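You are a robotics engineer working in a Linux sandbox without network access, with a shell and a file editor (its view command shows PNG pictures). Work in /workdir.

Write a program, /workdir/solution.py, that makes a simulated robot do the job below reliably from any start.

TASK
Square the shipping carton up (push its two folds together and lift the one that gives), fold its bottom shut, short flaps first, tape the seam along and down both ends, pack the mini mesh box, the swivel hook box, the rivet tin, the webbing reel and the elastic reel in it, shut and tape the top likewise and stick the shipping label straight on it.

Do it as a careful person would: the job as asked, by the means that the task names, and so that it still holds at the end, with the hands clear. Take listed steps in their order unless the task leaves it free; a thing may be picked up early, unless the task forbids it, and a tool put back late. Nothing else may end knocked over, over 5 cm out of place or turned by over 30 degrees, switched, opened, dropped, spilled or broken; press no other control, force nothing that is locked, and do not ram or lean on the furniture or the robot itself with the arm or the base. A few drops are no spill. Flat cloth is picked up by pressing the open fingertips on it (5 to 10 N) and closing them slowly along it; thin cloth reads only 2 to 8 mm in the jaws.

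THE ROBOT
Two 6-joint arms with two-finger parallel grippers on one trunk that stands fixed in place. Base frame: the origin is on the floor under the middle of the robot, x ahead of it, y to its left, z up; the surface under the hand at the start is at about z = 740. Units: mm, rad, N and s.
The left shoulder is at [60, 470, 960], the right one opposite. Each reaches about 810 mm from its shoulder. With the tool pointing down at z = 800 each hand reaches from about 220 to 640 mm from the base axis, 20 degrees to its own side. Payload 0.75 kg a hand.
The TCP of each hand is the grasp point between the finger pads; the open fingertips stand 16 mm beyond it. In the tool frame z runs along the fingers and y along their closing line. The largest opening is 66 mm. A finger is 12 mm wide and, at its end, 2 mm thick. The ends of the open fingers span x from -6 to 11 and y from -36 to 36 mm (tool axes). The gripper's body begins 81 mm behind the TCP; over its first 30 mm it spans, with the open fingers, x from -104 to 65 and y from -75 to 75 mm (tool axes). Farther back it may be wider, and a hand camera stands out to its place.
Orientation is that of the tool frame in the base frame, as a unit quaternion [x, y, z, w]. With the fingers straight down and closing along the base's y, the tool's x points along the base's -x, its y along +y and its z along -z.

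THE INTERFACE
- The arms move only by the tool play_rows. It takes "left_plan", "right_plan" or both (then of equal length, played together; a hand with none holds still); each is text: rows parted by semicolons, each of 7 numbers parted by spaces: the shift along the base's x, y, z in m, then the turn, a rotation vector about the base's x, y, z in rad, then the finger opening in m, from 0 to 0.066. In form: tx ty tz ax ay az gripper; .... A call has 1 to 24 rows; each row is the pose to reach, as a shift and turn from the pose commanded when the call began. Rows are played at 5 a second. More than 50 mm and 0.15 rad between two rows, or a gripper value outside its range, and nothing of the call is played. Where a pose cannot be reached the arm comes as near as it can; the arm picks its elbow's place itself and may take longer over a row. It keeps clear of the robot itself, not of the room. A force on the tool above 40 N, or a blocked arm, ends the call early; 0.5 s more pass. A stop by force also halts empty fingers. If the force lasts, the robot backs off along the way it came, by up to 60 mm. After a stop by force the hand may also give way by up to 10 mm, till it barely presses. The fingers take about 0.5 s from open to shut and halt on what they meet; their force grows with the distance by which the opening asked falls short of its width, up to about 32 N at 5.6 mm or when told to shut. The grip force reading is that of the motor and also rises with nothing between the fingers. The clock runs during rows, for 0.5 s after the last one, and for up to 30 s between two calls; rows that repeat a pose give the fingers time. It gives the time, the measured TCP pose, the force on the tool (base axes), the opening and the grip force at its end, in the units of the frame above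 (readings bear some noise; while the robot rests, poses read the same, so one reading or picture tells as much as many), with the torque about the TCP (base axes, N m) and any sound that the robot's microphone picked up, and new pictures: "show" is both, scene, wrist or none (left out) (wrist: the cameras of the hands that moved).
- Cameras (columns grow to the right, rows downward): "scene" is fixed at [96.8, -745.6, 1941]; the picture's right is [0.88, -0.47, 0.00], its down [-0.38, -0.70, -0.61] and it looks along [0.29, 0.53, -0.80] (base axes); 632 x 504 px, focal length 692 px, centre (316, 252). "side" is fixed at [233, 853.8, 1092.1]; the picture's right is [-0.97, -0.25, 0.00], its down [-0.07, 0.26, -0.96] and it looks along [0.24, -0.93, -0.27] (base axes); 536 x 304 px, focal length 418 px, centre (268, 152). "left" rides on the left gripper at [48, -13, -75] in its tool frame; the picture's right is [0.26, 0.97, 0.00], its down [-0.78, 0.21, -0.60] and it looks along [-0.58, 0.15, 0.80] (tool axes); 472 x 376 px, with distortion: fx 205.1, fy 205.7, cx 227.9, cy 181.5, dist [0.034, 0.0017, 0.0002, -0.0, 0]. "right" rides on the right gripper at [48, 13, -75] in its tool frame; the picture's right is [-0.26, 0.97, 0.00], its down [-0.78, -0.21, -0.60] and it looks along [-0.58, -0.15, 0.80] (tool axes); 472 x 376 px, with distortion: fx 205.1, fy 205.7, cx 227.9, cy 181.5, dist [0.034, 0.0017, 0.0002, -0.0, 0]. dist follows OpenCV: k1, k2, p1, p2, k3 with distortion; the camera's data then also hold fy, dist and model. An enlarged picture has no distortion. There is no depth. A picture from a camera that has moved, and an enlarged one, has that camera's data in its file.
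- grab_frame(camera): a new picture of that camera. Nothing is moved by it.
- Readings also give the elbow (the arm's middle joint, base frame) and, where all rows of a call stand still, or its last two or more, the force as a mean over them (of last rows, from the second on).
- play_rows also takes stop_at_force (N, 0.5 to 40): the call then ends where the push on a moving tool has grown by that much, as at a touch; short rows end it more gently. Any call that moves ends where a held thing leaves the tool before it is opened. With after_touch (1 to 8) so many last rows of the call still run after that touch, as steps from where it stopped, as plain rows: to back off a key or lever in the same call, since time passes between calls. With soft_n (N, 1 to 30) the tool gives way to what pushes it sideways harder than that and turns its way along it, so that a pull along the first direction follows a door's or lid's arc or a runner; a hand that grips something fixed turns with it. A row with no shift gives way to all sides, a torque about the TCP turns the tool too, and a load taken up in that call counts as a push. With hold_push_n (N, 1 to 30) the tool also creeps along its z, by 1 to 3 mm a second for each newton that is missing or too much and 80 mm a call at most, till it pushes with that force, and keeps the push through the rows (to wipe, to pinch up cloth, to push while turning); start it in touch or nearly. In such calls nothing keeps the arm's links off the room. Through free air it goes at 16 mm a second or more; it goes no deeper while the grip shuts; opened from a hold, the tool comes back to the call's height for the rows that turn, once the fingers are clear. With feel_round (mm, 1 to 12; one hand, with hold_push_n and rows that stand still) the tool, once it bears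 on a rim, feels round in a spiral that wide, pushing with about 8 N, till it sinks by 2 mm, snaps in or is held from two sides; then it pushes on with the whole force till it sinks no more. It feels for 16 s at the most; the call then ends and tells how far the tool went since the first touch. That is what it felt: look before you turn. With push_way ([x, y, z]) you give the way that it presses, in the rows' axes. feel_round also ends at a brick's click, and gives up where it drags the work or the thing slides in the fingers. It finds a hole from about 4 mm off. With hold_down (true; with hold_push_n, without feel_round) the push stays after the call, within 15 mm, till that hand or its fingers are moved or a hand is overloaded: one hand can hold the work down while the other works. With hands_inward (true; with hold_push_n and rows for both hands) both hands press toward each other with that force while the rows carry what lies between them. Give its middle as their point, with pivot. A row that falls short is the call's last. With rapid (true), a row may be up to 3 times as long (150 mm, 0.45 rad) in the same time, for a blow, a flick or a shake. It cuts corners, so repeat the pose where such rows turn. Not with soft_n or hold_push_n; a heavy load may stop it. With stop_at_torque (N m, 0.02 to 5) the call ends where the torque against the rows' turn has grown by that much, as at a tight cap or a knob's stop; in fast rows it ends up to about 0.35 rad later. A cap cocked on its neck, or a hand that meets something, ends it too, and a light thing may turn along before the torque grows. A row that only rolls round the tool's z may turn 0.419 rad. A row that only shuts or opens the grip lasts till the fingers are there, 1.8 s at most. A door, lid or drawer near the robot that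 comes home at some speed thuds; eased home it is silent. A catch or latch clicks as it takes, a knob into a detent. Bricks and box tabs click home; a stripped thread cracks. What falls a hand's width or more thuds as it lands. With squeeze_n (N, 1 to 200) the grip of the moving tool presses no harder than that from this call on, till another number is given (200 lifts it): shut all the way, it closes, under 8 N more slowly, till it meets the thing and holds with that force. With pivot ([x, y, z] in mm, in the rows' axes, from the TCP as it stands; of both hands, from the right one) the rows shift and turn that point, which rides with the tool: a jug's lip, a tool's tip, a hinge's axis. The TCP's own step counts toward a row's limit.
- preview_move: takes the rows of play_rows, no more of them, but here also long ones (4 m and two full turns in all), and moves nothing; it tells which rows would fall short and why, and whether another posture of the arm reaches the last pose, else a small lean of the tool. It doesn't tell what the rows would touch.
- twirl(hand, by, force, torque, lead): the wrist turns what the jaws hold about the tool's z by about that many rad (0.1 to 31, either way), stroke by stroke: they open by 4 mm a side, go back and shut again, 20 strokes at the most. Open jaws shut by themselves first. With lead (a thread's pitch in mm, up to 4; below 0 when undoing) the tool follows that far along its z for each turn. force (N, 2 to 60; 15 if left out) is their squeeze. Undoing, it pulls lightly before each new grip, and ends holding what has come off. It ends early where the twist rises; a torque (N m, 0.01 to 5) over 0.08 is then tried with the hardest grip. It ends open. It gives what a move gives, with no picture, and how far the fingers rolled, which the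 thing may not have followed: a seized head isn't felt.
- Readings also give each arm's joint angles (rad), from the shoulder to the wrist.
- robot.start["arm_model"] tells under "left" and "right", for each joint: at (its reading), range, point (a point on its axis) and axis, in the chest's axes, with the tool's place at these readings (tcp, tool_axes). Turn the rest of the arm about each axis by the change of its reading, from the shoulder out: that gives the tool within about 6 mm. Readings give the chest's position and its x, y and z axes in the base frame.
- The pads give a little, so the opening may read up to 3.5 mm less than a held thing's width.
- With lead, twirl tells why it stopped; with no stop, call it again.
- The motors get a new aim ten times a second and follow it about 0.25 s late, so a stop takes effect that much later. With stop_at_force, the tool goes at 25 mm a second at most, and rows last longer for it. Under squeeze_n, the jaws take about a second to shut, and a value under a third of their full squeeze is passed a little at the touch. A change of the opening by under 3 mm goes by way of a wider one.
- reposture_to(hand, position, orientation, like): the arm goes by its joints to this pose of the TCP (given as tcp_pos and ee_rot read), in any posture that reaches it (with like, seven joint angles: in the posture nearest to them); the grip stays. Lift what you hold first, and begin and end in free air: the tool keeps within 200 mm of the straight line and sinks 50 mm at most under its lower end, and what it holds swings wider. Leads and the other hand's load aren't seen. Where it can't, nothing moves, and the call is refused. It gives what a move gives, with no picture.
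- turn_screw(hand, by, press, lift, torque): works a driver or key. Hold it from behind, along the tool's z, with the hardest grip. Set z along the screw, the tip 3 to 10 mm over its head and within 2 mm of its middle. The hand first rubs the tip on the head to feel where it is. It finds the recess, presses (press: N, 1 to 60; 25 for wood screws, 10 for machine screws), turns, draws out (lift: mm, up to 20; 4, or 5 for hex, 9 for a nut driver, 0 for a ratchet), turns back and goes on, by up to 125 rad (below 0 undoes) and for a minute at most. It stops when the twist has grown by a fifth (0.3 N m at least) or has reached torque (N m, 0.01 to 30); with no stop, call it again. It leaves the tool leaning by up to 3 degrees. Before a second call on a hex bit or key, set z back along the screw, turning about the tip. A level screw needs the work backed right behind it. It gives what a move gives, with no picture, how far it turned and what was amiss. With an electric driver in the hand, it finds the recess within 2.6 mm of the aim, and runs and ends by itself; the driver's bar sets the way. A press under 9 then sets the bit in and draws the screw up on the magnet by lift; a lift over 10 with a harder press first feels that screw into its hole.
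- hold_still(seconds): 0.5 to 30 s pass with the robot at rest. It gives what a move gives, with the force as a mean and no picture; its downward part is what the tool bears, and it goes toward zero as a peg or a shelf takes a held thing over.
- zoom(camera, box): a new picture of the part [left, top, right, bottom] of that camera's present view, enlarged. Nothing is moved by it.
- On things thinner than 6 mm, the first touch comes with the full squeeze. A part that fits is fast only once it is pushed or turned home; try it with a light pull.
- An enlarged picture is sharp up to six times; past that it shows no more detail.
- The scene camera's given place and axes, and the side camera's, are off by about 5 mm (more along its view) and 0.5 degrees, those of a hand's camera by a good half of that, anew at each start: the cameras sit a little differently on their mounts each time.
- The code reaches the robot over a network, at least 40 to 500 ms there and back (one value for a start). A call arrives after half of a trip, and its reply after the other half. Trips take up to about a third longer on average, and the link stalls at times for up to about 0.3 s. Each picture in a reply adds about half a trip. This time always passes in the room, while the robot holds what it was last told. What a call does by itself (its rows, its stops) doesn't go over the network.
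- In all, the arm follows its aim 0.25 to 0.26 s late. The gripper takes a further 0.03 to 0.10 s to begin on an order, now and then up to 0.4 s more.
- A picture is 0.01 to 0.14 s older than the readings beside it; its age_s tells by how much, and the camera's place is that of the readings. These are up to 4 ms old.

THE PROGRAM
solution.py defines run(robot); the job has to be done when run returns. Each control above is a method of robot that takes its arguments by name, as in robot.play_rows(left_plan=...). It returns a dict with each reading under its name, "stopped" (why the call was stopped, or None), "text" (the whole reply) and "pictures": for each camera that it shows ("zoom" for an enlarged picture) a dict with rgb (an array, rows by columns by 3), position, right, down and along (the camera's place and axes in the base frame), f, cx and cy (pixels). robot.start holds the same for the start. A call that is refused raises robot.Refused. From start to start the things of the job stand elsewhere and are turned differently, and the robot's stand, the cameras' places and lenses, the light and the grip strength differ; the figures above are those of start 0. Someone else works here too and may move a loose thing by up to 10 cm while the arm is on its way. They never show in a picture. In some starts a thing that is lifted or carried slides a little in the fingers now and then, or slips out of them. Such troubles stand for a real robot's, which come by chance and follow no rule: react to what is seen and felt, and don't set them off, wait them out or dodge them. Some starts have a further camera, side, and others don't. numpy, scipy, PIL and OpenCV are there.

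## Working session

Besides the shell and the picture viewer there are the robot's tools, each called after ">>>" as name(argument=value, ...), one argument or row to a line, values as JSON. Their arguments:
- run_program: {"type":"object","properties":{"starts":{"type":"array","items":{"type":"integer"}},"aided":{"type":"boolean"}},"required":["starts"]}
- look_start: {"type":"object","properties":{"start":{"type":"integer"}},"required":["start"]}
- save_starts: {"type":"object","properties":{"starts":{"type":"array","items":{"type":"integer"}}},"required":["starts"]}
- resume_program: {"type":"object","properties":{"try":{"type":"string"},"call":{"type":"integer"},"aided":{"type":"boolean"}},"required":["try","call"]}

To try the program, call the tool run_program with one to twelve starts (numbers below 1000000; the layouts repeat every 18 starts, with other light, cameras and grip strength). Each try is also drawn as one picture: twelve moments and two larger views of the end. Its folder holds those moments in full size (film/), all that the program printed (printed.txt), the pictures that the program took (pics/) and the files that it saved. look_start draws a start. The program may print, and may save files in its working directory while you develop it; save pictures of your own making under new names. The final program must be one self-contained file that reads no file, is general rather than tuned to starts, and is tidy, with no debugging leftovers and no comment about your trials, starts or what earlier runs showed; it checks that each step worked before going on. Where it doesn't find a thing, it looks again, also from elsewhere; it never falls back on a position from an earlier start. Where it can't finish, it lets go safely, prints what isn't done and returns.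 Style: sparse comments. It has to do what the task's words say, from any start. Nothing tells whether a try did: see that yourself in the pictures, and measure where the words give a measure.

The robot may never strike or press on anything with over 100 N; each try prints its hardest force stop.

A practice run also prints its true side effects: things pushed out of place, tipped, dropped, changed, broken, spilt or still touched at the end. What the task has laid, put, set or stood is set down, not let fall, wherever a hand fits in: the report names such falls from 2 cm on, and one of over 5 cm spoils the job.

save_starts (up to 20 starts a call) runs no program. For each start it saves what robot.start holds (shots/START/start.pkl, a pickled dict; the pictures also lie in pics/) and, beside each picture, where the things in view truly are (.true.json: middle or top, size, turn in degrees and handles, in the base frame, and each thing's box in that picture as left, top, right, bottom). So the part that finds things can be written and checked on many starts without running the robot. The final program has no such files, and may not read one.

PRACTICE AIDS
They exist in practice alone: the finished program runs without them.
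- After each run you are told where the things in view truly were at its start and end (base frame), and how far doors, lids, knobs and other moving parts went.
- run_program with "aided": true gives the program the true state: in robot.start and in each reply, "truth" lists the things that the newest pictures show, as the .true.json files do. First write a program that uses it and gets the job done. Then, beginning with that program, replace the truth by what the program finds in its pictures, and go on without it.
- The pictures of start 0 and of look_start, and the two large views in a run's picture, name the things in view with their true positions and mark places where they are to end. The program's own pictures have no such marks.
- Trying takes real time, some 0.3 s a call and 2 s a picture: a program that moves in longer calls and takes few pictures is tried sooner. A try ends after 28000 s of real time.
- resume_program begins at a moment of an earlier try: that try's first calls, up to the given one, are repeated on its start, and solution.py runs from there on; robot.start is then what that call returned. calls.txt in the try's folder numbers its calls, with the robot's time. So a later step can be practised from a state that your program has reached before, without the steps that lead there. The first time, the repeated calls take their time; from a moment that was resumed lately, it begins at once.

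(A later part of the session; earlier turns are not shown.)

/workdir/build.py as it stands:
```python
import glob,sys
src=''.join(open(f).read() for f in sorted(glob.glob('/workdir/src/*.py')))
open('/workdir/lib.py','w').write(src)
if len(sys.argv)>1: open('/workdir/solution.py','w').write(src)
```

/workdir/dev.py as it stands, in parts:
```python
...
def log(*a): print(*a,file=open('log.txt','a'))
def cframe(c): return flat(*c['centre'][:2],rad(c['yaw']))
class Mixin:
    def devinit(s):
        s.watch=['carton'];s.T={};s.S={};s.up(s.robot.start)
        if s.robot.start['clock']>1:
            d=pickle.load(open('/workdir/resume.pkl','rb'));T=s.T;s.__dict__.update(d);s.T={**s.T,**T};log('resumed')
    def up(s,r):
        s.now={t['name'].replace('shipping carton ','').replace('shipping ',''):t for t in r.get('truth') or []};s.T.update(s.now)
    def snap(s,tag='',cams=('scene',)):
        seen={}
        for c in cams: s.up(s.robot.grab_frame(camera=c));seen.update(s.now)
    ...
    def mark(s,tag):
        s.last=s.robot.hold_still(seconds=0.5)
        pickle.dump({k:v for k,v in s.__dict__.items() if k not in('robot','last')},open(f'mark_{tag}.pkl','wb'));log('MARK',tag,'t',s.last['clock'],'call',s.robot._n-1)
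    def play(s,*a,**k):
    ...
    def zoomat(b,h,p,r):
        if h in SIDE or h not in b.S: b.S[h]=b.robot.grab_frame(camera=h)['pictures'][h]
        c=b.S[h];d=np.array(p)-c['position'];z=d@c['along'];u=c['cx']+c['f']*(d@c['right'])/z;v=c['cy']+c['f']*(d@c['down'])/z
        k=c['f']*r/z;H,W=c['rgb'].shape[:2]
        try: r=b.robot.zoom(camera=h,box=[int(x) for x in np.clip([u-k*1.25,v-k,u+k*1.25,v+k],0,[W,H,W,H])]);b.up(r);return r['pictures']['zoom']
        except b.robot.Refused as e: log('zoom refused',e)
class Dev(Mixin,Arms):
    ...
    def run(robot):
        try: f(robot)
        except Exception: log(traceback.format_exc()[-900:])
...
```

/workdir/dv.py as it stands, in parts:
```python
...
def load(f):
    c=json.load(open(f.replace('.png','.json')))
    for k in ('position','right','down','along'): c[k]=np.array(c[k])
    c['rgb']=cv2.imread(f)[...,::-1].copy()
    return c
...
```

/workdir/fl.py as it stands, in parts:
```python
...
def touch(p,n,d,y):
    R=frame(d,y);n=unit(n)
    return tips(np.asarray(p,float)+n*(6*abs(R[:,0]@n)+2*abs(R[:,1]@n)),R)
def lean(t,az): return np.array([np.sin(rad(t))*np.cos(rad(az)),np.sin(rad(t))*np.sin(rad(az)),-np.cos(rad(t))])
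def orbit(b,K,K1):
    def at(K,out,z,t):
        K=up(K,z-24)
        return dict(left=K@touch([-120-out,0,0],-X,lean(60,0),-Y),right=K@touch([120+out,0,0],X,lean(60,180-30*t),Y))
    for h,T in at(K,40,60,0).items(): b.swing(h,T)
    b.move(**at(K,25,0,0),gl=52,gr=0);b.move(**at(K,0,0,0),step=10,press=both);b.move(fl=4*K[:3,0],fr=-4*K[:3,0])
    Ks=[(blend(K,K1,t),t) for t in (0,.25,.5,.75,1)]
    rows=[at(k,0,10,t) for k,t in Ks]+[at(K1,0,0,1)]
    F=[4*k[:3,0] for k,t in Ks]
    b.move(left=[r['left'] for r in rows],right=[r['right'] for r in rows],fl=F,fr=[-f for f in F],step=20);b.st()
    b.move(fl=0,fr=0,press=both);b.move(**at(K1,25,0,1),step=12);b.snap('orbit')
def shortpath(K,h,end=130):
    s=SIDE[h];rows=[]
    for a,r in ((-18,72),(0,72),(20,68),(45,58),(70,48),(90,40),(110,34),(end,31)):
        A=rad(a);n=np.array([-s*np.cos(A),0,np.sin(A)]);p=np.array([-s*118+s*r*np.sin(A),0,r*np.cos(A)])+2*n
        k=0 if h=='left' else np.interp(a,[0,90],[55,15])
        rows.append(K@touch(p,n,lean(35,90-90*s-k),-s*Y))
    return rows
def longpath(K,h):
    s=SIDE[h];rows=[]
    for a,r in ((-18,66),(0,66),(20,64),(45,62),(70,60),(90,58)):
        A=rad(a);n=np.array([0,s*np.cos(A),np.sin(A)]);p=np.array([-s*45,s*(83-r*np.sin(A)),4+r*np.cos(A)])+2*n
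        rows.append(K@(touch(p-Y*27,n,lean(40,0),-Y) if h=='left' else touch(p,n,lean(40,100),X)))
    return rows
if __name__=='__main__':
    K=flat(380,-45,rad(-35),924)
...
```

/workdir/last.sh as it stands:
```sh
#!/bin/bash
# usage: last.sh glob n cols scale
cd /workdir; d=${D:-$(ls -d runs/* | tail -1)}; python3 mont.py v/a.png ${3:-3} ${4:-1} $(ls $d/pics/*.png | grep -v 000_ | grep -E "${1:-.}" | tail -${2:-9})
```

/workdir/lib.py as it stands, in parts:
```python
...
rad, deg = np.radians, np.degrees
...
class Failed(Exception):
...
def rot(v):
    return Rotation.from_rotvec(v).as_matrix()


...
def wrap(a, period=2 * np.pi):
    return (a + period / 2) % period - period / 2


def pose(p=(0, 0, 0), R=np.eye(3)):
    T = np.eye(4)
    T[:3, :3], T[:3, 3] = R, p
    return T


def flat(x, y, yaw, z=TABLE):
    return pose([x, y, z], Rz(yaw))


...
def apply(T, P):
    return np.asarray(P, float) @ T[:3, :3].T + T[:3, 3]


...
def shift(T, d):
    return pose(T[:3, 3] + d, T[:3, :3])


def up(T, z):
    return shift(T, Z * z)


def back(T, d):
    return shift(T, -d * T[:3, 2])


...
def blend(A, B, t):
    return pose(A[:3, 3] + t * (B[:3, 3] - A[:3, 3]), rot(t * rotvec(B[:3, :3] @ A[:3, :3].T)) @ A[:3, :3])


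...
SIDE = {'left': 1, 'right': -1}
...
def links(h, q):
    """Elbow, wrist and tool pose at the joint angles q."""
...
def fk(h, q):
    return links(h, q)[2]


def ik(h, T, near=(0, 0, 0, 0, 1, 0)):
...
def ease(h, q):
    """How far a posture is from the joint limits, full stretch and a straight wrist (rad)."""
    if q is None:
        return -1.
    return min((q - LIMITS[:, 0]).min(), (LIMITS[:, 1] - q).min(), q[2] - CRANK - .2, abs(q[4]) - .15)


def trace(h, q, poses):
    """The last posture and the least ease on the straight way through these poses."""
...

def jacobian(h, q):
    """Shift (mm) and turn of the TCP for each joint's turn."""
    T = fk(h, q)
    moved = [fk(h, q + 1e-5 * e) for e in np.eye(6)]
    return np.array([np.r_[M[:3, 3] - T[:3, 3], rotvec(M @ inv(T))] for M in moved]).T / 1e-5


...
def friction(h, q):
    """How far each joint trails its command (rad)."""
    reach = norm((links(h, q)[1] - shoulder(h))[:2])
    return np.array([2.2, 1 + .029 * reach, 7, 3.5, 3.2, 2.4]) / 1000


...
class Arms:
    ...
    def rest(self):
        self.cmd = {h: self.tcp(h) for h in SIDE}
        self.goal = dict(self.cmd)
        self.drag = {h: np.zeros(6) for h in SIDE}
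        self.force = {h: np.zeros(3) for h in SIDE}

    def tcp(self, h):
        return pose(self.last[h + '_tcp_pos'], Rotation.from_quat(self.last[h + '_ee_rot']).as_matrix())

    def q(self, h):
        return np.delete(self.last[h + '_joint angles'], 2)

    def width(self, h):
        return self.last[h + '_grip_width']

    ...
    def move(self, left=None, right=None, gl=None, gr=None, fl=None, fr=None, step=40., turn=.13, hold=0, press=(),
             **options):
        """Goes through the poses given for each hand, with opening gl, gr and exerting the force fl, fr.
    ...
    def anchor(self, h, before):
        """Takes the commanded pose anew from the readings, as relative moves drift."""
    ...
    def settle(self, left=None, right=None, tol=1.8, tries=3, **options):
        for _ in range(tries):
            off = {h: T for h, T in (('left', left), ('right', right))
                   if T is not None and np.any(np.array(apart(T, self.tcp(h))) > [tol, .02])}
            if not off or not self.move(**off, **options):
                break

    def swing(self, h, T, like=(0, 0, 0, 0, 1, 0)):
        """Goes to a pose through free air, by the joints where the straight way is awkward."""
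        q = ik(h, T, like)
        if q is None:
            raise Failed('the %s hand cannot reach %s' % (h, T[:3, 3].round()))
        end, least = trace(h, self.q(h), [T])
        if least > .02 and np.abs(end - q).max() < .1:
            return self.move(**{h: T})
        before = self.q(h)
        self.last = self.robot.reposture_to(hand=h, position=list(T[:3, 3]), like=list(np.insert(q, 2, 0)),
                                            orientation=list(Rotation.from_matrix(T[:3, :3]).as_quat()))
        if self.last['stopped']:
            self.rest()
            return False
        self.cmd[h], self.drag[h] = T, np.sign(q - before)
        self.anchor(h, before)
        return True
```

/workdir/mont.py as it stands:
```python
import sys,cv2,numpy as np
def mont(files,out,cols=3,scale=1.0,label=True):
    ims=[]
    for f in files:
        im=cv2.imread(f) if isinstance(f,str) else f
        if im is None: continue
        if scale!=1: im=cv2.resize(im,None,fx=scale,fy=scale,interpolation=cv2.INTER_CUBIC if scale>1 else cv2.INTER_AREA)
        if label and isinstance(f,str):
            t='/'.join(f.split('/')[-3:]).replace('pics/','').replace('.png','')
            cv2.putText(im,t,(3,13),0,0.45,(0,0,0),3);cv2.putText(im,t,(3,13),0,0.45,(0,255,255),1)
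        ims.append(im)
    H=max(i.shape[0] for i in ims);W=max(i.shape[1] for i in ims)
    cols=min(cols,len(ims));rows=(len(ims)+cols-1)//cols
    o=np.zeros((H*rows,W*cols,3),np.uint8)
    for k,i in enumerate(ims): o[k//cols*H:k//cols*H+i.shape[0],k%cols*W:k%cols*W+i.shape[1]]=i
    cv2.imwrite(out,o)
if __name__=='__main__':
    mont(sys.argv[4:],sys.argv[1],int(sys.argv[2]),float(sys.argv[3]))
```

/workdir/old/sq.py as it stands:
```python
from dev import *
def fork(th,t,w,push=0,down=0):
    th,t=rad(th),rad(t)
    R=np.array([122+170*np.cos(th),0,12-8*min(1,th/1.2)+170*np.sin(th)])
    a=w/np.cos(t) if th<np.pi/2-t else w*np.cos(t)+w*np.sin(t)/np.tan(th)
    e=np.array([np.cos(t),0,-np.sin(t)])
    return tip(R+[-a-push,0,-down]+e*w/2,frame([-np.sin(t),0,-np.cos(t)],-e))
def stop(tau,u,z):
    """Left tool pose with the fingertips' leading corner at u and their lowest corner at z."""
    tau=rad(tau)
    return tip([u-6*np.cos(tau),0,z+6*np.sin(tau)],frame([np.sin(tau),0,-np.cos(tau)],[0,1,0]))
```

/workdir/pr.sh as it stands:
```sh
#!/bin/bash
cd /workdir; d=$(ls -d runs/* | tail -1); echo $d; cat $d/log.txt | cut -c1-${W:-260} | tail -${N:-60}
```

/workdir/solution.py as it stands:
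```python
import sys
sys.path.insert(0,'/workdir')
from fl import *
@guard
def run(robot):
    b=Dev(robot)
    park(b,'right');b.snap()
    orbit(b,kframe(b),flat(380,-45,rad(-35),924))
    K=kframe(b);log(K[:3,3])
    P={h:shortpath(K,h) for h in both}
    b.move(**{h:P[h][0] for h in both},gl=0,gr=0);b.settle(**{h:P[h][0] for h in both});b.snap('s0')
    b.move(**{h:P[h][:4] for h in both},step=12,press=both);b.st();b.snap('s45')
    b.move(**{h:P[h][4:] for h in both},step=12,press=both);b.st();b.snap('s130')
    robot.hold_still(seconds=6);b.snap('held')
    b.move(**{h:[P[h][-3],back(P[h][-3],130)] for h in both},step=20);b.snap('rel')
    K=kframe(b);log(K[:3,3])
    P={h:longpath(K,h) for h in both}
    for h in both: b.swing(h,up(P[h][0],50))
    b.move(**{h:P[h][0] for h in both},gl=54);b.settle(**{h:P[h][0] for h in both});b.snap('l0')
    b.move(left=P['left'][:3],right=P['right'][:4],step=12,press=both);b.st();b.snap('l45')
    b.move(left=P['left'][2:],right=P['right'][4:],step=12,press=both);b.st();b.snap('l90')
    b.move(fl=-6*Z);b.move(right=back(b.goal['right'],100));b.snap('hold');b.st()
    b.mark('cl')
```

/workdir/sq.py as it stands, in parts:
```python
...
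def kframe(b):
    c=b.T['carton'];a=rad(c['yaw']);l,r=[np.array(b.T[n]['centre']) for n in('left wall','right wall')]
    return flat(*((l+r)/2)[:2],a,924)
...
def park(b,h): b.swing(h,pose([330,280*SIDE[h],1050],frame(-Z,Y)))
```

View /workdir/v/a.png

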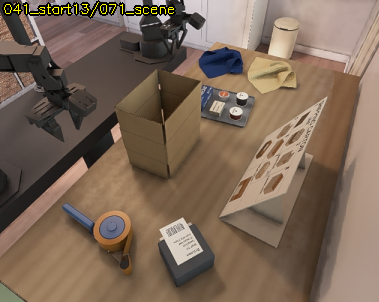

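```bash
cd /workdir; python3 - <<'E'
s=open('src/b_motion.py').read()
old=s[s.index("    def swing(self"):]
new='''    def swing(self, h, T, then=()):
        """Goes through free air to a pose, in a posture from which the poses in then can be followed."""
        q, least = trace(h, self.q(h), [T, *then])
        start, best = posture(h, [T, *then], self.q(h))
        if best < 0:
            raise Failed('the %s hand cannot reach %s' % (h, T[:3, 3].round()))
        if least > min(.02, best - .01):
            return self.move(**{h: T})
        before = self.q(h)
        self.last = self.robot.reposture_to(hand=h, position=list(T[:3, 3]), like=list(np.insert(start, 2, 0)),
                                            orientation=list(Rotation.from_matrix(T[:3, :3]).as_quat()))
        if self.last['stopped']:
            self.rest()
            return False
        self.cmd[h], self.drag[h] = T, np.sign(start - before)
        self.anchor(h, before)
        return True
'''
s=s.replace(old,new);open('src/b_motion.py','w').write(s)
s=open('src/a_geom.py').read()
s=s.replace('''def jacobian(h, q):''','''def posture(h, poses, near=(0, 0, 0, 0, 1, 0)):
    """The better wrist posture to begin this path in, and the least ease along the path."""
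    q = ik(h, poses[0], near)
    if q is None:
        return None, -1.
    other = np.r_[q[:3], wrap(q[3] + np.pi), -q[4], wrap(q[5] + np.pi)]
    return max(((p, trace(h, p, poses)[1]) for p in (q, other)), key=lambda c: min(c[1], .1))


def jacobian(h, q):''')
open('src/a_geom.py','w').write(s)
E
python3 build.py
cat > mock.py <<'E'
"""python3 mock.py [script] : dry run with an ideal robot; truth comes from script's fake(b,tag) if any"""
import sys,os,pickle,importlib.util,itertools
os.chdir('/workdir');sys.path.insert(0,'/workdir')
import dev
from lib import *
from scipy.spatial import cKDTree
def box(x,y,z,s=14):
    return np.array(list(itertools.product(*[np.linspace(a,b,2+int((b-a)/s)) for a,b in (x,y,z)])))
HANDP=np.vstack([box((-18,18),(-75,75),(-111,-81)),box((-104,0),(-24,24),(-135,-81)),box((0,65),(-26,26),(-105,-70)),box((-32,32),(-36,36),(-200,-100),20)])
def body(h,q,g):
    e,w,T=links(h,q);f=np.vstack([box((-6,6),(s*g/2,s*g/2),(-80,16))[:, :] for s in(1,-1)])
    return apply(T,HANDP),apply(T,f),np.linspace(e,w,12)
class Mock:
    class Refused(Exception): pass
    def __init__(s,start):
        s.start=s.r=dict(start);s._n=0;s.q={h:np.delete(start[h+'_joint angles'],2) for h in SIDE};s.g={h:66 for h in SIDE};s.T={h:fk(h,s.q[h]) for h in SIDE};s.cmd=dict(s.T);s.t=start['clock'];s.start=s.read()
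    def read(s):
        r=dict(s.r,clock=round(s.t,1),stopped=None,truth=[]);s._n+=1
        for h in SIDE:
            T=fk(h,s.q[h]);r.update({h+'_tcp_pos':T[:3,3],h+'_ee_rot':Rotation.from_matrix(T[:3,:3]).as_quat(),h+'_joint angles':np.insert(s.q[h],2,0),h+'_grip_width':s.g[h]})
        return r
    def check(s,w):
        B={h:body(h,s.q[h],s.g[h]) for h in SIDE}
        d=min(cKDTree(np.vstack(B['left'][:2])).query(np.vstack(B['right'][:2]))[0].min(),cKDTree(B['left'][2]).query(np.vstack(B['right']))[0].min()-30,cKDTree(B['right'][2]).query(np.vstack(B['left']))[0].min()-30)
        w['hands']=min(w.get('hands',999),d)
        for h in SIDE:
            P=B[h][0];w[h[0]+'plat']=min(w.get(h[0]+'plat',999),np.maximum(P[:,0]-170,P[:,2]-833).min())
            w[h[0]+'low']=min(w.get(h[0]+'low',999),P[:,2].min()-786);w[h[0]+'ease']=min(w.get(h[0]+'ease',999),ease(h,s.q[h])*200)
    def warn(s,w):
        w={k:round(v) for k,v in w.items() if v<22}
        if w:
            import traceback;f=[x for x in traceback.extract_stack() if not x.filename.endswith(('lib.py','mock.py','dev.py'))][-1]
            print('  !',os.path.basename(f.filename),f.lineno,w)
    def play_rows(s,left_plan=None,right_plan=None,**k):
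        P={h:np.array([[float(x) for x in r.split()] for r in p.split(';')]) for h,p in (('left',left_plan),('right',right_plan)) if p};w={};c=dict(s.cmd)
        for i in range(len(list(P.values())[0])):
            for h,p in P.items():
                T=pose(c[h][:3,3]+p[i,:3]*1000,rot(p[i,3:6])@c[h][:3,:3]);q=ik(h,T,s.q[h]);s.cmd[h]=T;s.g[h]=p[i,6]*1000
                if q is None: print('  ! unreachable',h);continue
                f=friction(h,q);s.q[h]=np.clip(s.q[h],q-f,q+f)
            s.check(w);s.t+=.2
        s.t+=.8;s.warn(w);return s.read()
    def reposture_to(s,hand,position,orientation,like):
        T=pose(position,Rotation.from_quat(orientation).as_matrix());q=ik(hand,T,np.delete(like,2));q0=s.q[hand];w={}
        print('  reposture',hand,np.round(q-q0,1))
        for t in np.linspace(0,1,15): s.q[hand]=q0+t*(q-q0);s.check(w)
        s.cmd[hand]=T;s.t+=4;s.warn(w);return s.read()
    def hold_still(s,seconds): s.t+=seconds;return s.read()
    def grab_frame(s,camera): return s.read()
    def zoom(s,camera,box): return dict(s.read(),pictures={'zoom':None})
if __name__=='__main__':
    sp=importlib.util.spec_from_file_location('sol',sys.argv[1] if len(sys.argv)>1 else '/workdir/solution.py')
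    dev.log=lambda *a: print(*a) if 'Traceback' in str(a[0]) or 'File' in str(a[0]) or os.environ.get('V') else None
    dev.MOCK.append(1)
    m=importlib.util.module_from_spec(sp);sp.loader.exec_module(m)
    st=pickle.load(open('shots/13/start.pkl','rb'));os.chdir('/tmp')
    if not os.environ.get('FRESH'):
        d=pickle.load(open('/workdir/resume.pkl','rb'));st['clock']=50
        for h in SIDE: st[h+'_joint angles']=np.insert(d['qq'][h] if 'qq' in d else ik(h,d['goal'][h]),2,0)
    r=Mock(st);m.run(r);print('t',round(r.t),'calls',r._n)
E
python3 - <<'E'
s=open('/workdir/dev.py').read()
s=s.replace("class Mixin:","MOCK=[]\nclass Mixin:")
s=s.replace("        s.last=s.robot.hold_still(seconds=0.5)\n","        s.last=s.robot.hold_still(seconds=0.5);s.qq={h:s.q(h) for h in SIDE}\n")
open('/workdir/dev.py','w').write(s)
s=open('/workdir/fl.py').read()
s=s.replace("    for h,T in at(K,40,60,0).items(): b.swing(h,T)\n","    for h in both: b.swing(h,at(K,60,130,0)[h],[at(K,0,0,0)[h],at(K1,0,0,1)[h]])\n")
open('/workdir/fl.py','w').write(s)
s=open('/workdir/solution.py').read()
s=s.replace("    K=kframe(b);log(K[:3,3])","    K=K1 if MOCK else kframe(b);log(K[:3,3])").replace("orbit(b,kframe(b),flat(380,-45,rad(-35),924))","K1=flat(380,-45,rad(-35),924);orbit(b,kframe(b),K1)")
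s=s.replace("    b.move(**{h:P[h][0] for h in both},gl=0","    for h in both: b.move(**{h:up(back(b.goal[h],30),120)});b.swing(h,up(P[h][0],60),P[h])\n    b.move(**{h:P[h][0] for h in both},gl=0").replace("up(P[h][0],50))","up(P[h][0],50),P[h])")
open('/workdir/solution.py','w').write(s)
E
python3 mock.py
```

```text
Traceback (most recent call last):
  File "/workdir/dev.py", line 48, in run
    try: f(robot)
         ~^^^^^^^
  File "/workdir/solution.py", line 8, in run
    K1=flat(380,-45,rad(-35),924);orbit(b,kframe(b),K1)
                                  ~~~~~^^^^^^^^^^^^^^^^
  File "/workdir/fl.py", line 10, in orbit
    for h in both: b.swing(h,at(K,60,130,0)[h],[at(K,0,0,0)[h],at(K1,0,0,1)[h]])
                   ~~~~~~~^^^^^^^^^^^^^^^^^^^^^^^^^^^^^^^^^^^^^^^^^^^^^^^^^^^^^^
  File "/workdir/lib.py", line 293, in swing
    raise Failed('the %s hand cannot reach %s' % (h, T[:3, 3].round()))
lib.Failed: the left hand cannot reach [ 427.  201. 1038.]

t 51 calls 3
```

```bash
cd /workdir; cat > t.py <<'E'
from fl import *
K=flat(420,0,rad(-89),900);K1=flat(380,-45,rad(-35),900)
for tl in (60,45,30):
  for y in (-Y,Y):
    print(tl,y)
    for near in ((0,0,0,0,1,0),(0,0,0,0,-1,0)):
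        q=np.array(near);o=[]
        for t in np.linspace(0,1,6):
            q=ik('left',blend(K,K1,t)@touch([-120,0,0],-X,lean(tl,0),y),q);o.append(deg(q[3:]).astype(int))
        print('  ',*o)
E
python3 t.py
```

```text
60 [-0. -1. -0.]
   [82 52 56] [99 39 48] [129  28  33] [176  22   2] [ 46 -27 148] [ 77 -37 130]
   [ -97  -52 -123] [ -80  -39 -131] [ -50  -28 -146] [  -3  -22 -177] [ 46 -27 148] [ 77 -37 130]
60 [0. 1. 0.]
   [  82   52 -123] [  99   39 -131] [ 129   28 -146] [ 176   22 -177] [ 46 -27 -31] [ 77 -37 -49]
   [-97 -52  56] [-80 -39  48] [-50 -28  33] [ -3 -22   2] [ 46 -27 -31] [ 77 -37 -49]
45 [-0. -1. -0.]
   [57 46 81] [64 32 86] [67 17 96] [ 12   3 166] [ -65   15 -100] [-63  30 -89]
   [-122  -46  -98] [-115  -32  -93] [-112  -17  -83] [-167   -3  -13] [ -65   15 -100] [-63  30 -89]
45 [0. 1. 0.]
   [ 57  46 -98] [ 64  32 -93] [ 67  17 -83] [ 12   3 -13] [-65  15  79] [-63  30  90]
   [-122  -46   81] [-115  -32   86] [-112  -17   96] [-167   -3  166] [-65  15  79] [-63  30  90]
30 [-0. -1. -0.]
   [ 32  50 106] [ 29  39 122] [ 19  31 145] [  1  28 178] [ -17   31 -149] [ -27   39 -125]
   [ 32  50 106] [ 29  39 122] [ 19  31 145] [  1  28 178] [ -17   31 -149] [ -27   39 -125]
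30 [0. 1. 0.]
   [ 32  50 -73] [ 29  39 -57] [ 19  31 -34] [ 1 28 -1] [-17  31  30] [-27  39  54]
   [ 32  50 -73] [ 29  39 -57] [ 19  31 -34] [ 1 28 -1] [-17  31  30] [-27  39  54]
```

```bash
cd /workdir; sed -i 's/-X,lean(60,0),-Y),right/-X,lean(60,0),Y),right/' fl.py; python3 mock.py
```

```text
  reposture left [-0.4  0.2  0.1 -2.  -2.7  0.7]
  ! fl.py 10 {'lease': -20}
  reposture left [-0.2  0.1 -0.4  0.8 -0.2  2.3]
Traceback (most recent call last):
  File "/workdir/dev.py", line 48, in run
    try: f(robot)
         ~^^^^^^^
  File "/workdir/solution.py", line 16, in run
    b.move(**{h:[P[h][-3],back(P[h][-3],130)] for h in both},step=20);b.snap('rel')
    ~~~~~~^^^^^^^^^^^^^^^^^^^^^^^^^^^^^^^^^^^^^^^^^^^^^^^^^^^^^^^^^^^
  File "/workdir/lib.py", line 257, in move
    raise Failed('the %s hand cannot reach %s' % (h, nxt[h][0][:3, 3].round()))
lib.Failed: the right hand cannot reach [ 498. -154. 1049.]

t 92 calls 25
```

```bash
cd /workdir; sed -i 's/\[P\[h\]\[-3\],back(P\[h\]\[-3\],130)\]/[P[h][-3],P[h][1]]/' solution.py; python3 mock.py
```

```text
  reposture left [-0.4  0.2  0.1 -2.  -2.7  0.7]
  ! fl.py 10 {'lease': -20}
  reposture left [-0.2  0.1 -0.4  0.8 -0.2  2.3]
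t 108 calls 39
```

>>> resume_program(
  try="runs/038_start13",
  call=55,
  aided=true,
)

```text
start 13: the program ran to its end; ended at 136 s after 43 calls; force stops 0; side effects: none; picture: runs/042_start13/film.png
truly, at the start (base frame, mm): shipping carton middle [465.0, 38.0, 742.0], turned -100.0 degrees; mini mesh box middle [406.0, 343.0, 762.0], turned 97.0 degrees; shipping carton inside top [421.0, 46.0, 828.0], turned -100.0 degrees; swivel hook box middle [496.0, 309.0, 757.0], turned 97.0 degrees; rivet tin middle [484.0, 410.0, 756.0], turned 97.0 degrees; webbing reel middle [583.0, 314.0, 759.0], turned 97.0 degrees; elastic reel middle [571.0, 413.0, 765.0], turned 97.0 degrees; shipping label middle [672.0, -316.0, 815.0], turned -122.0 degrees; picking tray middle [496.0, 354.0, 746.0], turned 97.0 degrees; shipping carton back bottom flap middle [342.0, -112.0, 752.0], turned to 0.0 degrees (shut 90.0, open 0.0); shipping carton front bottom flap middle [373.0, 55.0, 742.0], turned to 0.0 degrees (shut 90.0, open 0.0); shipping carton back wall middle [435.0, -129.0, 752.0], turned to 178.0 degrees (shut 90.0, open 0.0); shipping carton left bottom flap middle [383.0, 89.0, 749.0], turned to 0.0 degrees (shut 90.0, open 0.0); shipping carton left wall middle [471.0, 73.0, 749.0], turned to 2.0 degrees (shut 90.0, open 0.0); shipping carton left top flap middle [560.0, 57.0, 749.0], turned to 0.0 degrees (shut 90.0, open 0.0); shipping carton back top flap middle [527.0, -146.0, 752.0], turned to 0.0 degrees (shut 90.0, open 0.0)
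truly, at the end (base frame, mm): shipping carton middle [415.0, -68.0, 876.0], turned -5.0 degrees; mini mesh box middle [406.0, 343.0, 762.0], turned 97.0 degrees; shipping carton inside top [423.0, 18.0, 921.0], turned -5.0 degrees; swivel hook box middle [496.0, 309.0, 757.0], turned 97.0 degrees; rivet tin middle [484.0, 410.0, 756.0], turned 97.0 degrees; webbing reel middle [583.0, 314.0, 759.0], turned 97.0 degrees; elastic reel middle [571.0, 413.0, 765.0], turned 97.0 degrees; shipping label middle [672.0, -316.0, 815.0], turned -122.0 degrees; shipping carton left bottom flap middle [345.0, 23.0, 941.0], turned to 65.0 degrees (shut 90.0, open 0.0); shipping carton back bottom flap middle [439.0, 103.0, 970.0], turned to 1.5 degrees (shut 90.0, open 0.0); shipping carton front bottom flap middle [415.0, -69.0, 970.0], turned to -1.1 degrees (shut 90.0, open 0.0); shipping carton back wall middle [439.0, 104.0, 876.0], turned to 92.9 degrees (shut 90.0, open 0.0); shipping carton left wall middle [306.0, 29.0, 876.0], turned to 87.1 degrees (shut 90.0, open 0.0); shipping carton left top flap middle [306.0, 29.0, 787.0], turned to 0.0 degrees (shut 90.0, open 0.0); shipping carton back top flap middle [439.0, 104.0, 783.0], turned to -0.2 degrees (shut 90.0, open 0.0); shipping carton right bottom flap middle [546.0, 7.0, 966.0], turned to 4.2 degrees (shut 90.0, open 0.0)
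truly, parts that move: shipping carton back bottom flap turns from 90 (shut) to 0 (open) degrees: 0 at the start, 0 to 2.3 on the way, 1.5 at the end; shipping carton front bottom flap turns from 90 (shut) to 0 (open) degrees: 0 at the start, -1.4 to 2.3 on the way, -1.1 at the end; shipping carton back wall turns from 90 (shut) to 0 (open) degrees: 178 at the start, 82.1 to 178 on the way, 92.9 at the end; shipping carton left bottom flap turns from 90 (shut) to 0 (open) degrees: 0 at the start, 0 to 110.7 on the way, 65 at the end; shipping carton left wall turns from 90 (shut) to 0 (open) degrees: 2 at the start, 2 to 97.9 on the way, 87.1 at the end; shipping carton left top flap turns from 90 (shut) to 0 (open) degrees: 0 at the start, 0 to 0 on the way, 0 at the end; shipping carton back top flap turns from 90 (shut) to 0 (open) degrees: 0 at the start, -0.2 to 1.4 on the way, -0.2 at the end; shipping carton right bottom flap turns from 90 (shut) to 0 (open) degrees: -0 at the start, -0 to 16.3 on the way, 4.2 at the end
```

```bash
cd /workdir; ./pr.sh; ./last.sh scene 12 4 0.6
```

```text
runs/042_start13
resumed
[] t=77.3 carton[332  -1 876]y-89.0t90 LW=92 RW=92 
    l p[270.  36. 908.] e[2.1 2.4 0.1] r1.9 F[-6.  8.  6.] g51.7 | r p[ 495. -136.  905.] e[ 7.1 -7.2 -2.9] r1.6 F[ 2. -7.  6.] g0.2 | 
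[orbit] t=93.7 BW=83 carton[ 339 -106  876]y-39.0t90 LW=97 RW=97 
[385.  -31.5 924. ]
[s0] t=107.0 BW=83 carton[ 339 -106  876]y-39.0t90 LW=97 RW=97 
    l p[309.  21. 976.] e[-7.5 -3.1 -4.6] r1.1 F[-6.  7.  2.] g0.0 | r p[ 466. -109.  982.] e[ 16.8 -18.3   0.4] r2.9 F[-2. -9. -0.] g0.2 | 
[s45] t=109.4 BW=93 carton[315 -86 876]y-39.0t90 LBF=53 LW=87 RBF=16 RW=87 
    l p[309.  31. 924.] e[0.5 0.2 0.9] r0.6 F[ 2. -3.  4.] g0.0 | r p[ 463. -101.  938.] e[ 3.6 -5.7 14.4] r1.9 F[-1. -3. 14.] g0.2 | 
[s130] t=111.7 BW=92 carton[305 -69 876]y-38.0t90 LBF=109 LW=88 RBF=4 RW=88 
[held] t=111.7 BW=92 carton[305 -69 876]y-38.0t90 LBF=111 LW=88 RBF=4 RW=88 
[rel] t=120.4 BW=92 carton[297 -64 876]y-39.0t90 LBF=65 LW=88 RBF=4 RW=88 
[353.5   2.  924. ]
[l0] t=127.6 BW=92 carton[297 -64 876]y-39.0t90 LBF=65 LW=88 RBF=4 RW=88 
    l p[ 355.   84. 1004.] e[20.2 17.2  2.3] r3.5 F[-2. 16.  4.] g55.5 | r p[370. -85. 978.] e[ 12.5 -17.3  -8.6] r2.9 F[ -7. -17.   1.] g0.2 | 
[l45] t=130.1 BBF=2 BW=92 carton[397 -71 876]y-9.0t90 FBF=2 LBF=65 LW=88 RBF=4 RW=88 
STOP 133.1 stopped in row 11 (left hand): the arm was blocked (hand on something outside); the commanded pose is now the measured o
    l p[369.  83. 972.] e[0. 0. 0.] r0.0 F[ 0.  0. -3.] g54.0 | r p[396. -86. 939.] e[0. 0. 0.] r0.0 F[-1. -2. -1.] g0.2 | 
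[l90] t=133.1 BBF=2 BW=93 carton[415 -68 876]y-5.0t90 LBF=65 LW=87 RBF=4 RW=87 
[hold] t=135.2 BW=93 carton[415 -68 876]y-5.0t90 LBF=65 LW=87 RBF=4 
    l p[368.  84. 971.] e[-0.9  1.8 -1.5] r0.5 F[ 2. -3. -0.] g54.0 | r p[ 364. -136. 1019.] e[0. 0. 0.] r0.0 F[4. 5. 1.] g0.2 | 
MARK cl t 136.4 call 43
```

View /workdir/v/a.png

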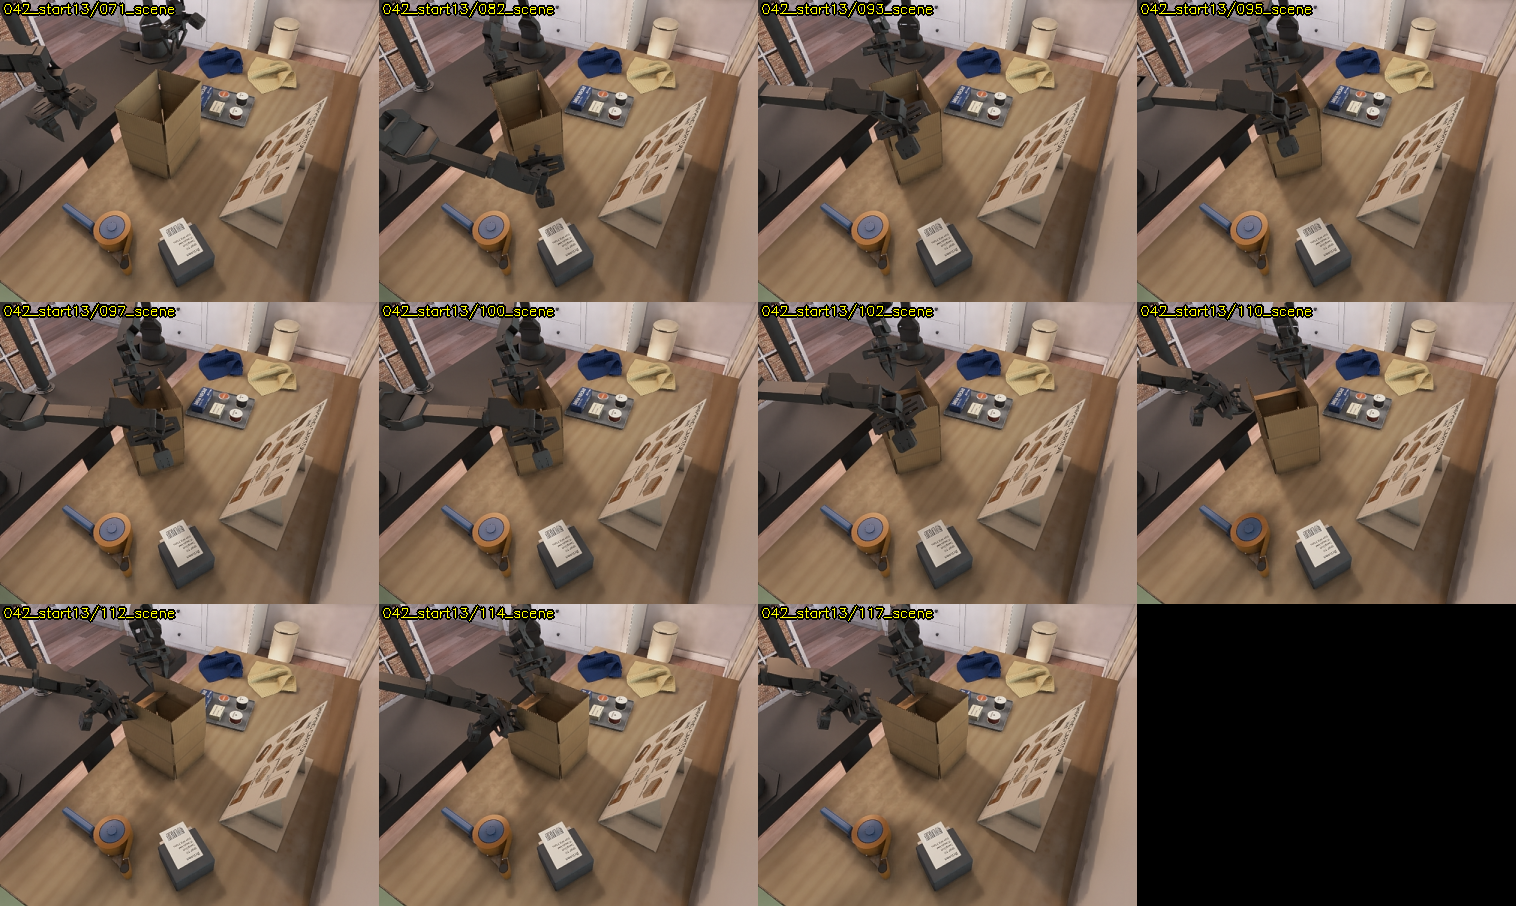

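```bash
cd /workdir
python3 - <<'E'
s=open('/workdir/fl.py').read()
a=s.index('def shortpath');c=s.index('def longpath')
s=s[:a]+'''def shortpath(K,h,end=138):
    s=SIDE[h];rows=[]
    for a,r,t in ((-18,70,45),(0,70,45),(20,66,45),(45,56,45),(70,46,45),(90,42,43),(110,38,38),(end,35,33)):
        A=rad(a);n=np.array([-s*np.cos(A),0,np.sin(A)]);p=np.array([-s*118+s*r*np.sin(A),0,r*np.cos(A)])+2*n
        rows.append(K@touch(p,n,lean(t,90-90*s),-s*Y))
    return rows
'''+s[c:]
open('/workdir/fl.py','w').write(s)
E
cat > solution.py <<'E'
import sys
sys.path.insert(0,'/workdir')
from fl import *
@guard
def run(robot):
    b=Dev(robot)
    park(b,'right');b.snap()
    K=kframe(b);log(K[:3,3]);u=K[:3,0]
    P={h:shortpath(K,h) for h in both}
    for h in both: b.swing(h,up(P[h][0],30),P[h])
    b.move(**{h:P[h][0] for h in both},gl=0,gr=0);b.settle(**{h:P[h][0] for h in both});b.snap('s0')
    for i in (2,3,5,7):
        b.move(**{h:P[h][i-1:i+1] for h in both},step=10,press=both);b.st();b.snap(i)
    b.move(fl=-4*u,fr=4*u);b.st();b.snap('f');b.zoomat('scene',K[:3,3],200)
    robot.hold_still(seconds=10);b.snap('held')
    b.move(**{h:[P[h][-3],P[h][1]] for h in both},fl=0,fr=0,step=20);b.snap('rel')
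    robot.hold_still(seconds=5);b.snap('later')
    b.mark('sf')
E
python3 mock.py
```

```text
t 85 calls 26
```

>>> resume_program(
  try="runs/038_start13",
  call=55,
  aided=true,
)

```text
start 13: the program ran to its end; ended at 113 s after 26 calls; force stops 0; side effects: none; picture: runs/043_start13/film.png
truly, at the start (base frame, mm): shipping carton middle [465.0, 38.0, 742.0], turned -100.0 degrees; mini mesh box middle [406.0, 343.0, 762.0], turned 97.0 degrees; shipping carton inside top [421.0, 46.0, 828.0], turned -100.0 degrees; swivel hook box middle [496.0, 309.0, 757.0], turned 97.0 degrees; rivet tin middle [484.0, 410.0, 756.0], turned 97.0 degrees; webbing reel middle [583.0, 314.0, 759.0], turned 97.0 degrees; elastic reel middle [571.0, 413.0, 765.0], turned 97.0 degrees; shipping label middle [672.0, -316.0, 815.0], turned -122.0 degrees; picking tray middle [496.0, 354.0, 746.0], turned 97.0 degrees; shipping carton back bottom flap middle [342.0, -112.0, 752.0], turned to 0.0 degrees (shut 90.0, open 0.0); shipping carton front bottom flap middle [373.0, 55.0, 742.0], turned to 0.0 degrees (shut 90.0, open 0.0); shipping carton back wall middle [435.0, -129.0, 752.0], turned to 178.0 degrees (shut 90.0, open 0.0); shipping carton left bottom flap middle [383.0, 89.0, 749.0], turned to 0.0 degrees (shut 90.0, open 0.0); shipping carton left wall middle [471.0, 73.0, 749.0], turned to 2.0 degrees (shut 90.0, open 0.0); shipping carton left top flap middle [560.0, 57.0, 749.0], turned to 0.0 degrees (shut 90.0, open 0.0); shipping carton back top flap middle [527.0, -146.0, 752.0], turned to 0.0 degrees (shut 90.0, open 0.0)
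truly, at the end (base frame, mm): shipping carton middle [334.0, 4.0, 876.0], turned -90.0 degrees; mini mesh box middle [406.0, 343.0, 762.0], turned 97.0 degrees; shipping carton inside top [421.0, 5.0, 921.0], turned -90.0 degrees; swivel hook box middle [496.0, 309.0, 757.0], turned 97.0 degrees; rivet tin middle [484.0, 410.0, 756.0], turned 97.0 degrees; webbing reel middle [583.0, 314.0, 759.0], turned 97.0 degrees; elastic reel middle [571.0, 413.0, 765.0], turned 97.0 degrees; shipping label middle [672.0, -316.0, 815.0], turned -122.0 degrees; shipping carton right bottom flap middle [421.0, -75.0, 933.0], turned to 77.5 degrees (shut 90.0, open 0.0); shipping carton left bottom flap middle [421.0, 86.0, 939.0], turned to 68.9 degrees (shut 90.0, open 0.0); shipping carton right wall middle [421.0, -118.0, 876.0], turned to 89.8 degrees (shut 90.0, open 0.0); shipping carton left wall middle [421.0, 126.0, 876.0], turned to 89.8 degrees (shut 90.0, open 0.0); shipping carton front bottom flap middle [334.0, 4.0, 970.0], turned to 0.1 degrees (shut 90.0, open 0.0); shipping carton back bottom flap middle [508.0, 4.0, 970.0], turned to 0.0 degrees (shut 90.0, open 0.0); shipping carton back wall middle [508.0, 4.0, 876.0], turned to 90.2 degrees (shut 90.0, open 0.0); shipping carton right top flap middle [421.0, -118.0, 787.0], turned to -0.1 degrees (shut 90.0, open 0.0)
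truly, parts that move: shipping carton back bottom flap turns from 90 (shut) to 0 (open) degrees: 0 at the start, 0 to 0 on the way, 0 at the end; shipping carton front bottom flap turns from 90 (shut) to 0 (open) degrees: 0 at the start, 0 to 0.1 on the way, 0.1 at the end; shipping carton back wall turns from 90 (shut) to 0 (open) degrees: 178 at the start, 87.9 to 178 on the way, 90.2 at the end; shipping carton left bottom flap turns from 90 (shut) to 0 (open) degrees: 0 at the start, 0 to 115.1 on the way, 68.9 at the end; shipping carton left wall turns from 90 (shut) to 0 (open) degrees: 2 at the start, 2 to 92.1 on the way, 89.8 at the end; shipping carton left top flap turns from 90 (shut) to 0 (open) degrees: 0 at the start, 0 to 0 on the way, 0 at the end; shipping carton back top flap turns from 90 (shut) to 0 (open) degrees: 0 at the start, 0 to 0 on the way, 0 at the end; shipping carton right bottom flap turns from 90 (shut) to 0 (open) degrees: -0 at the start, -0 to 128.3 on the way, 77.5 at the end
```

```bash
cd /workdir; ./pr.sh; ./last.sh 'scene|zoom' 8 4 0.6
```

```text
runs/043_start13
resumed
[] t=77.3 carton[332  -1 876]y-89.0t90 LW=92 RW=92 
[419.   3. 924.]
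[s0] t=86.2 BW=88 carton[332  -1 876]y-89.0t90 LW=92 RW=92 
    l p[425. 122. 999.] e[7.7 8.  0.1] r0.7 F[-7.  7.  2.] g0.0 | r p[ 427. -116. 1000.] e[ 5.8 -7.6  0.9] r0.8 F[-6. -7.  1.] g0.1 | 
[2] t=88.0 BW=90 carton[337   6 876]y-90.0t90 LBF=19 LW=90 RBF=18 RW=90 
    l p[423.  97. 980.] e[5.2 2.6 4.2] r0.9 F[-5.  4.  4.] g0.0 | r p[425. -92. 982.] e[ 4.8 -3.5  5.6] r1.3 F[-4. -5.  5.] g0.1 | 
[3] t=89.7 BW=90 carton[335   6 876]y-90.0t90 LBF=42 LW=90 RBF=44 RW=90 
    l p[418.  87. 944.] e[ 0.5 -2.7  2.5] r1.0 F[-4.  1.  6.] g0.0 | r p[420. -80. 949.] e[-0.1  4.2  7.6] r1.5 F[-1.  1.  6.] g0.1 | 
[5] t=91.3 BW=90 carton[331   6 876]y-90.0t90 LBF=78 LW=90 RBF=84 RW=90 
    l p[418.  98. 922.] e[ 0.5 -2.   5.1] r1.4 F[-5.  2.  4.] g0.0 | r p[418. -88. 921.] e[-3.2  5.9  4.2] r1.0 F[-5. -0.  3.] g0.1 | 
[7] t=92.8 BW=90 carton[332   6 876]y-90.0t90 LBF=109 LW=90 RBF=126 RW=90 
    l p[420. 103. 920.] e[3.1 2.4 3.4] r0.9 F[-3.  1.  4.] g0.0 | r p[417. -89. 919.] e[-3.3  5.8  2.6] r1.0 F[-4.  4.  4.] g0.1 | 
[f] t=93.8 BW=90 carton[333   6 876]y-90.0t90 LBF=114 LW=90 RBF=128 RW=90 
[held] t=93.8 BW=90 carton[334   6 876]y-90.0t90 LBF=115 LW=90 RBF=128 RW=90 
[rel] t=106.5 BW=90 carton[334   4 876]y-90.0t90 LBF=69 LW=90 RBF=78 RW=90 
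[later] t=106.5 BW=90 carton[334   4 876]y-90.0t90 LBF=69 LW=90 RBF=78 RW=90 
MARK sf t 113.3 call 26
```

View /workdir/v/a.png

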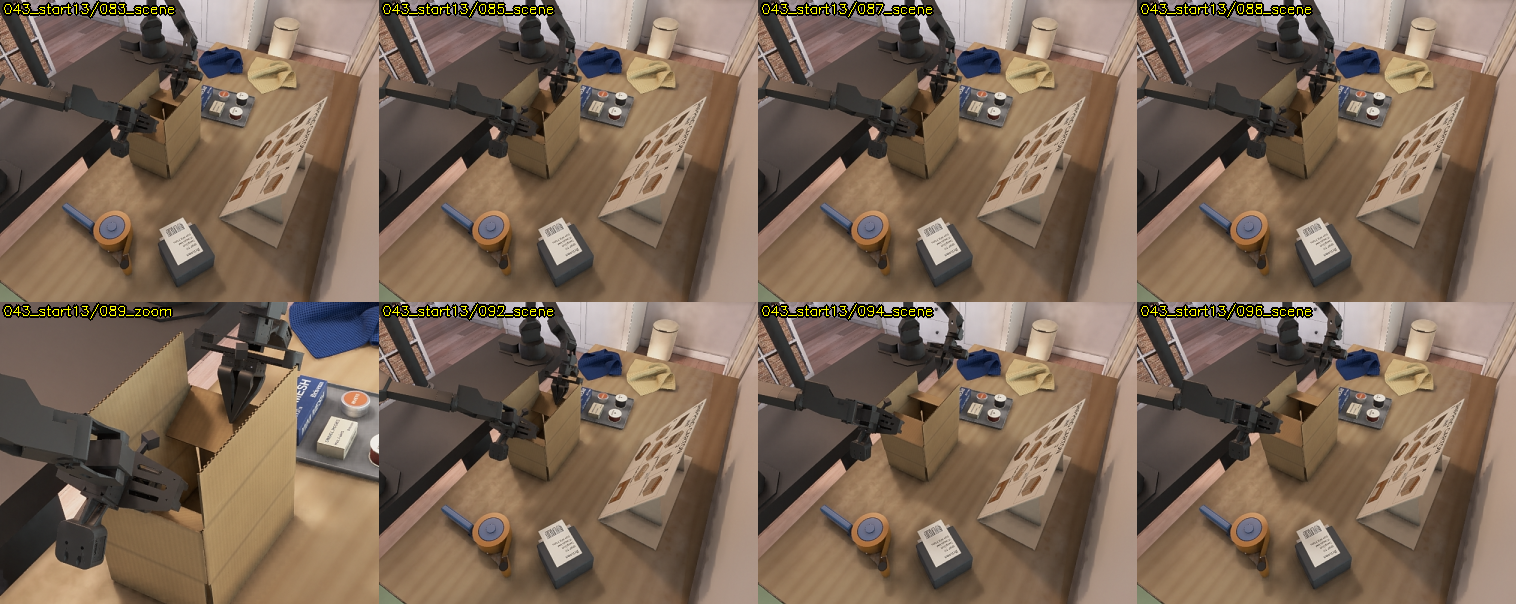

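```bash
cd /workdir
cp runs/043*/mark_sf.pkl resume.pkl; tail -1 runs/043*/calls.txt
cat > solution.py <<'E'
import sys
sys.path.insert(0,'/workdir')
from fl import *
@guard
def run(robot):
    b=Dev(robot)
    b.move(left=shift(b.goal['left'],50*Y),right=shift(b.goal['right'],-50*Y))
    K1=flat(380,-45,rad(-35),924);orbit(b,kframe(b),K1)
    K=K1 if MOCK else kframe(b);log(K[:3,3])
    P={h:longpath(K,h) for h in both}
    for h in both: b.move(**{h:up(b.goal[h],140)});b.swing(h,up(P[h][0],50),P[h])
    b.move(**{h:P[h][0] for h in both},gl=54);b.settle(**{h:P[h][0] for h in both});b.snap('l0')
    b.move(left=P['left'][:3],right=P['right'][:3],step=12,press=both);b.st();b.snap('l20')
    b.move(left=P['left'][3],right=P['right'][3],step=12,press=both);b.st();b.snap('l45')
    b.move(left=P['left'][3:],right=P['right'][4:],step=12,press=both);b.st();b.snap('l90')
    b.move(fl=-6*Z);b.move(right=back(b.goal['right'],100));b.snap('hold');b.st();b.zoomat('scene',K[:3,3],200)
    b.mark('cl')
E
python3 mock.py
```

```text
81 113.3 s hold_still
  reposture left [-0.1 -0.   0.1 -2.8 -2.2 -0.2]
  ! fl.py 10 {'lease': -18}
t 90 calls 29
```

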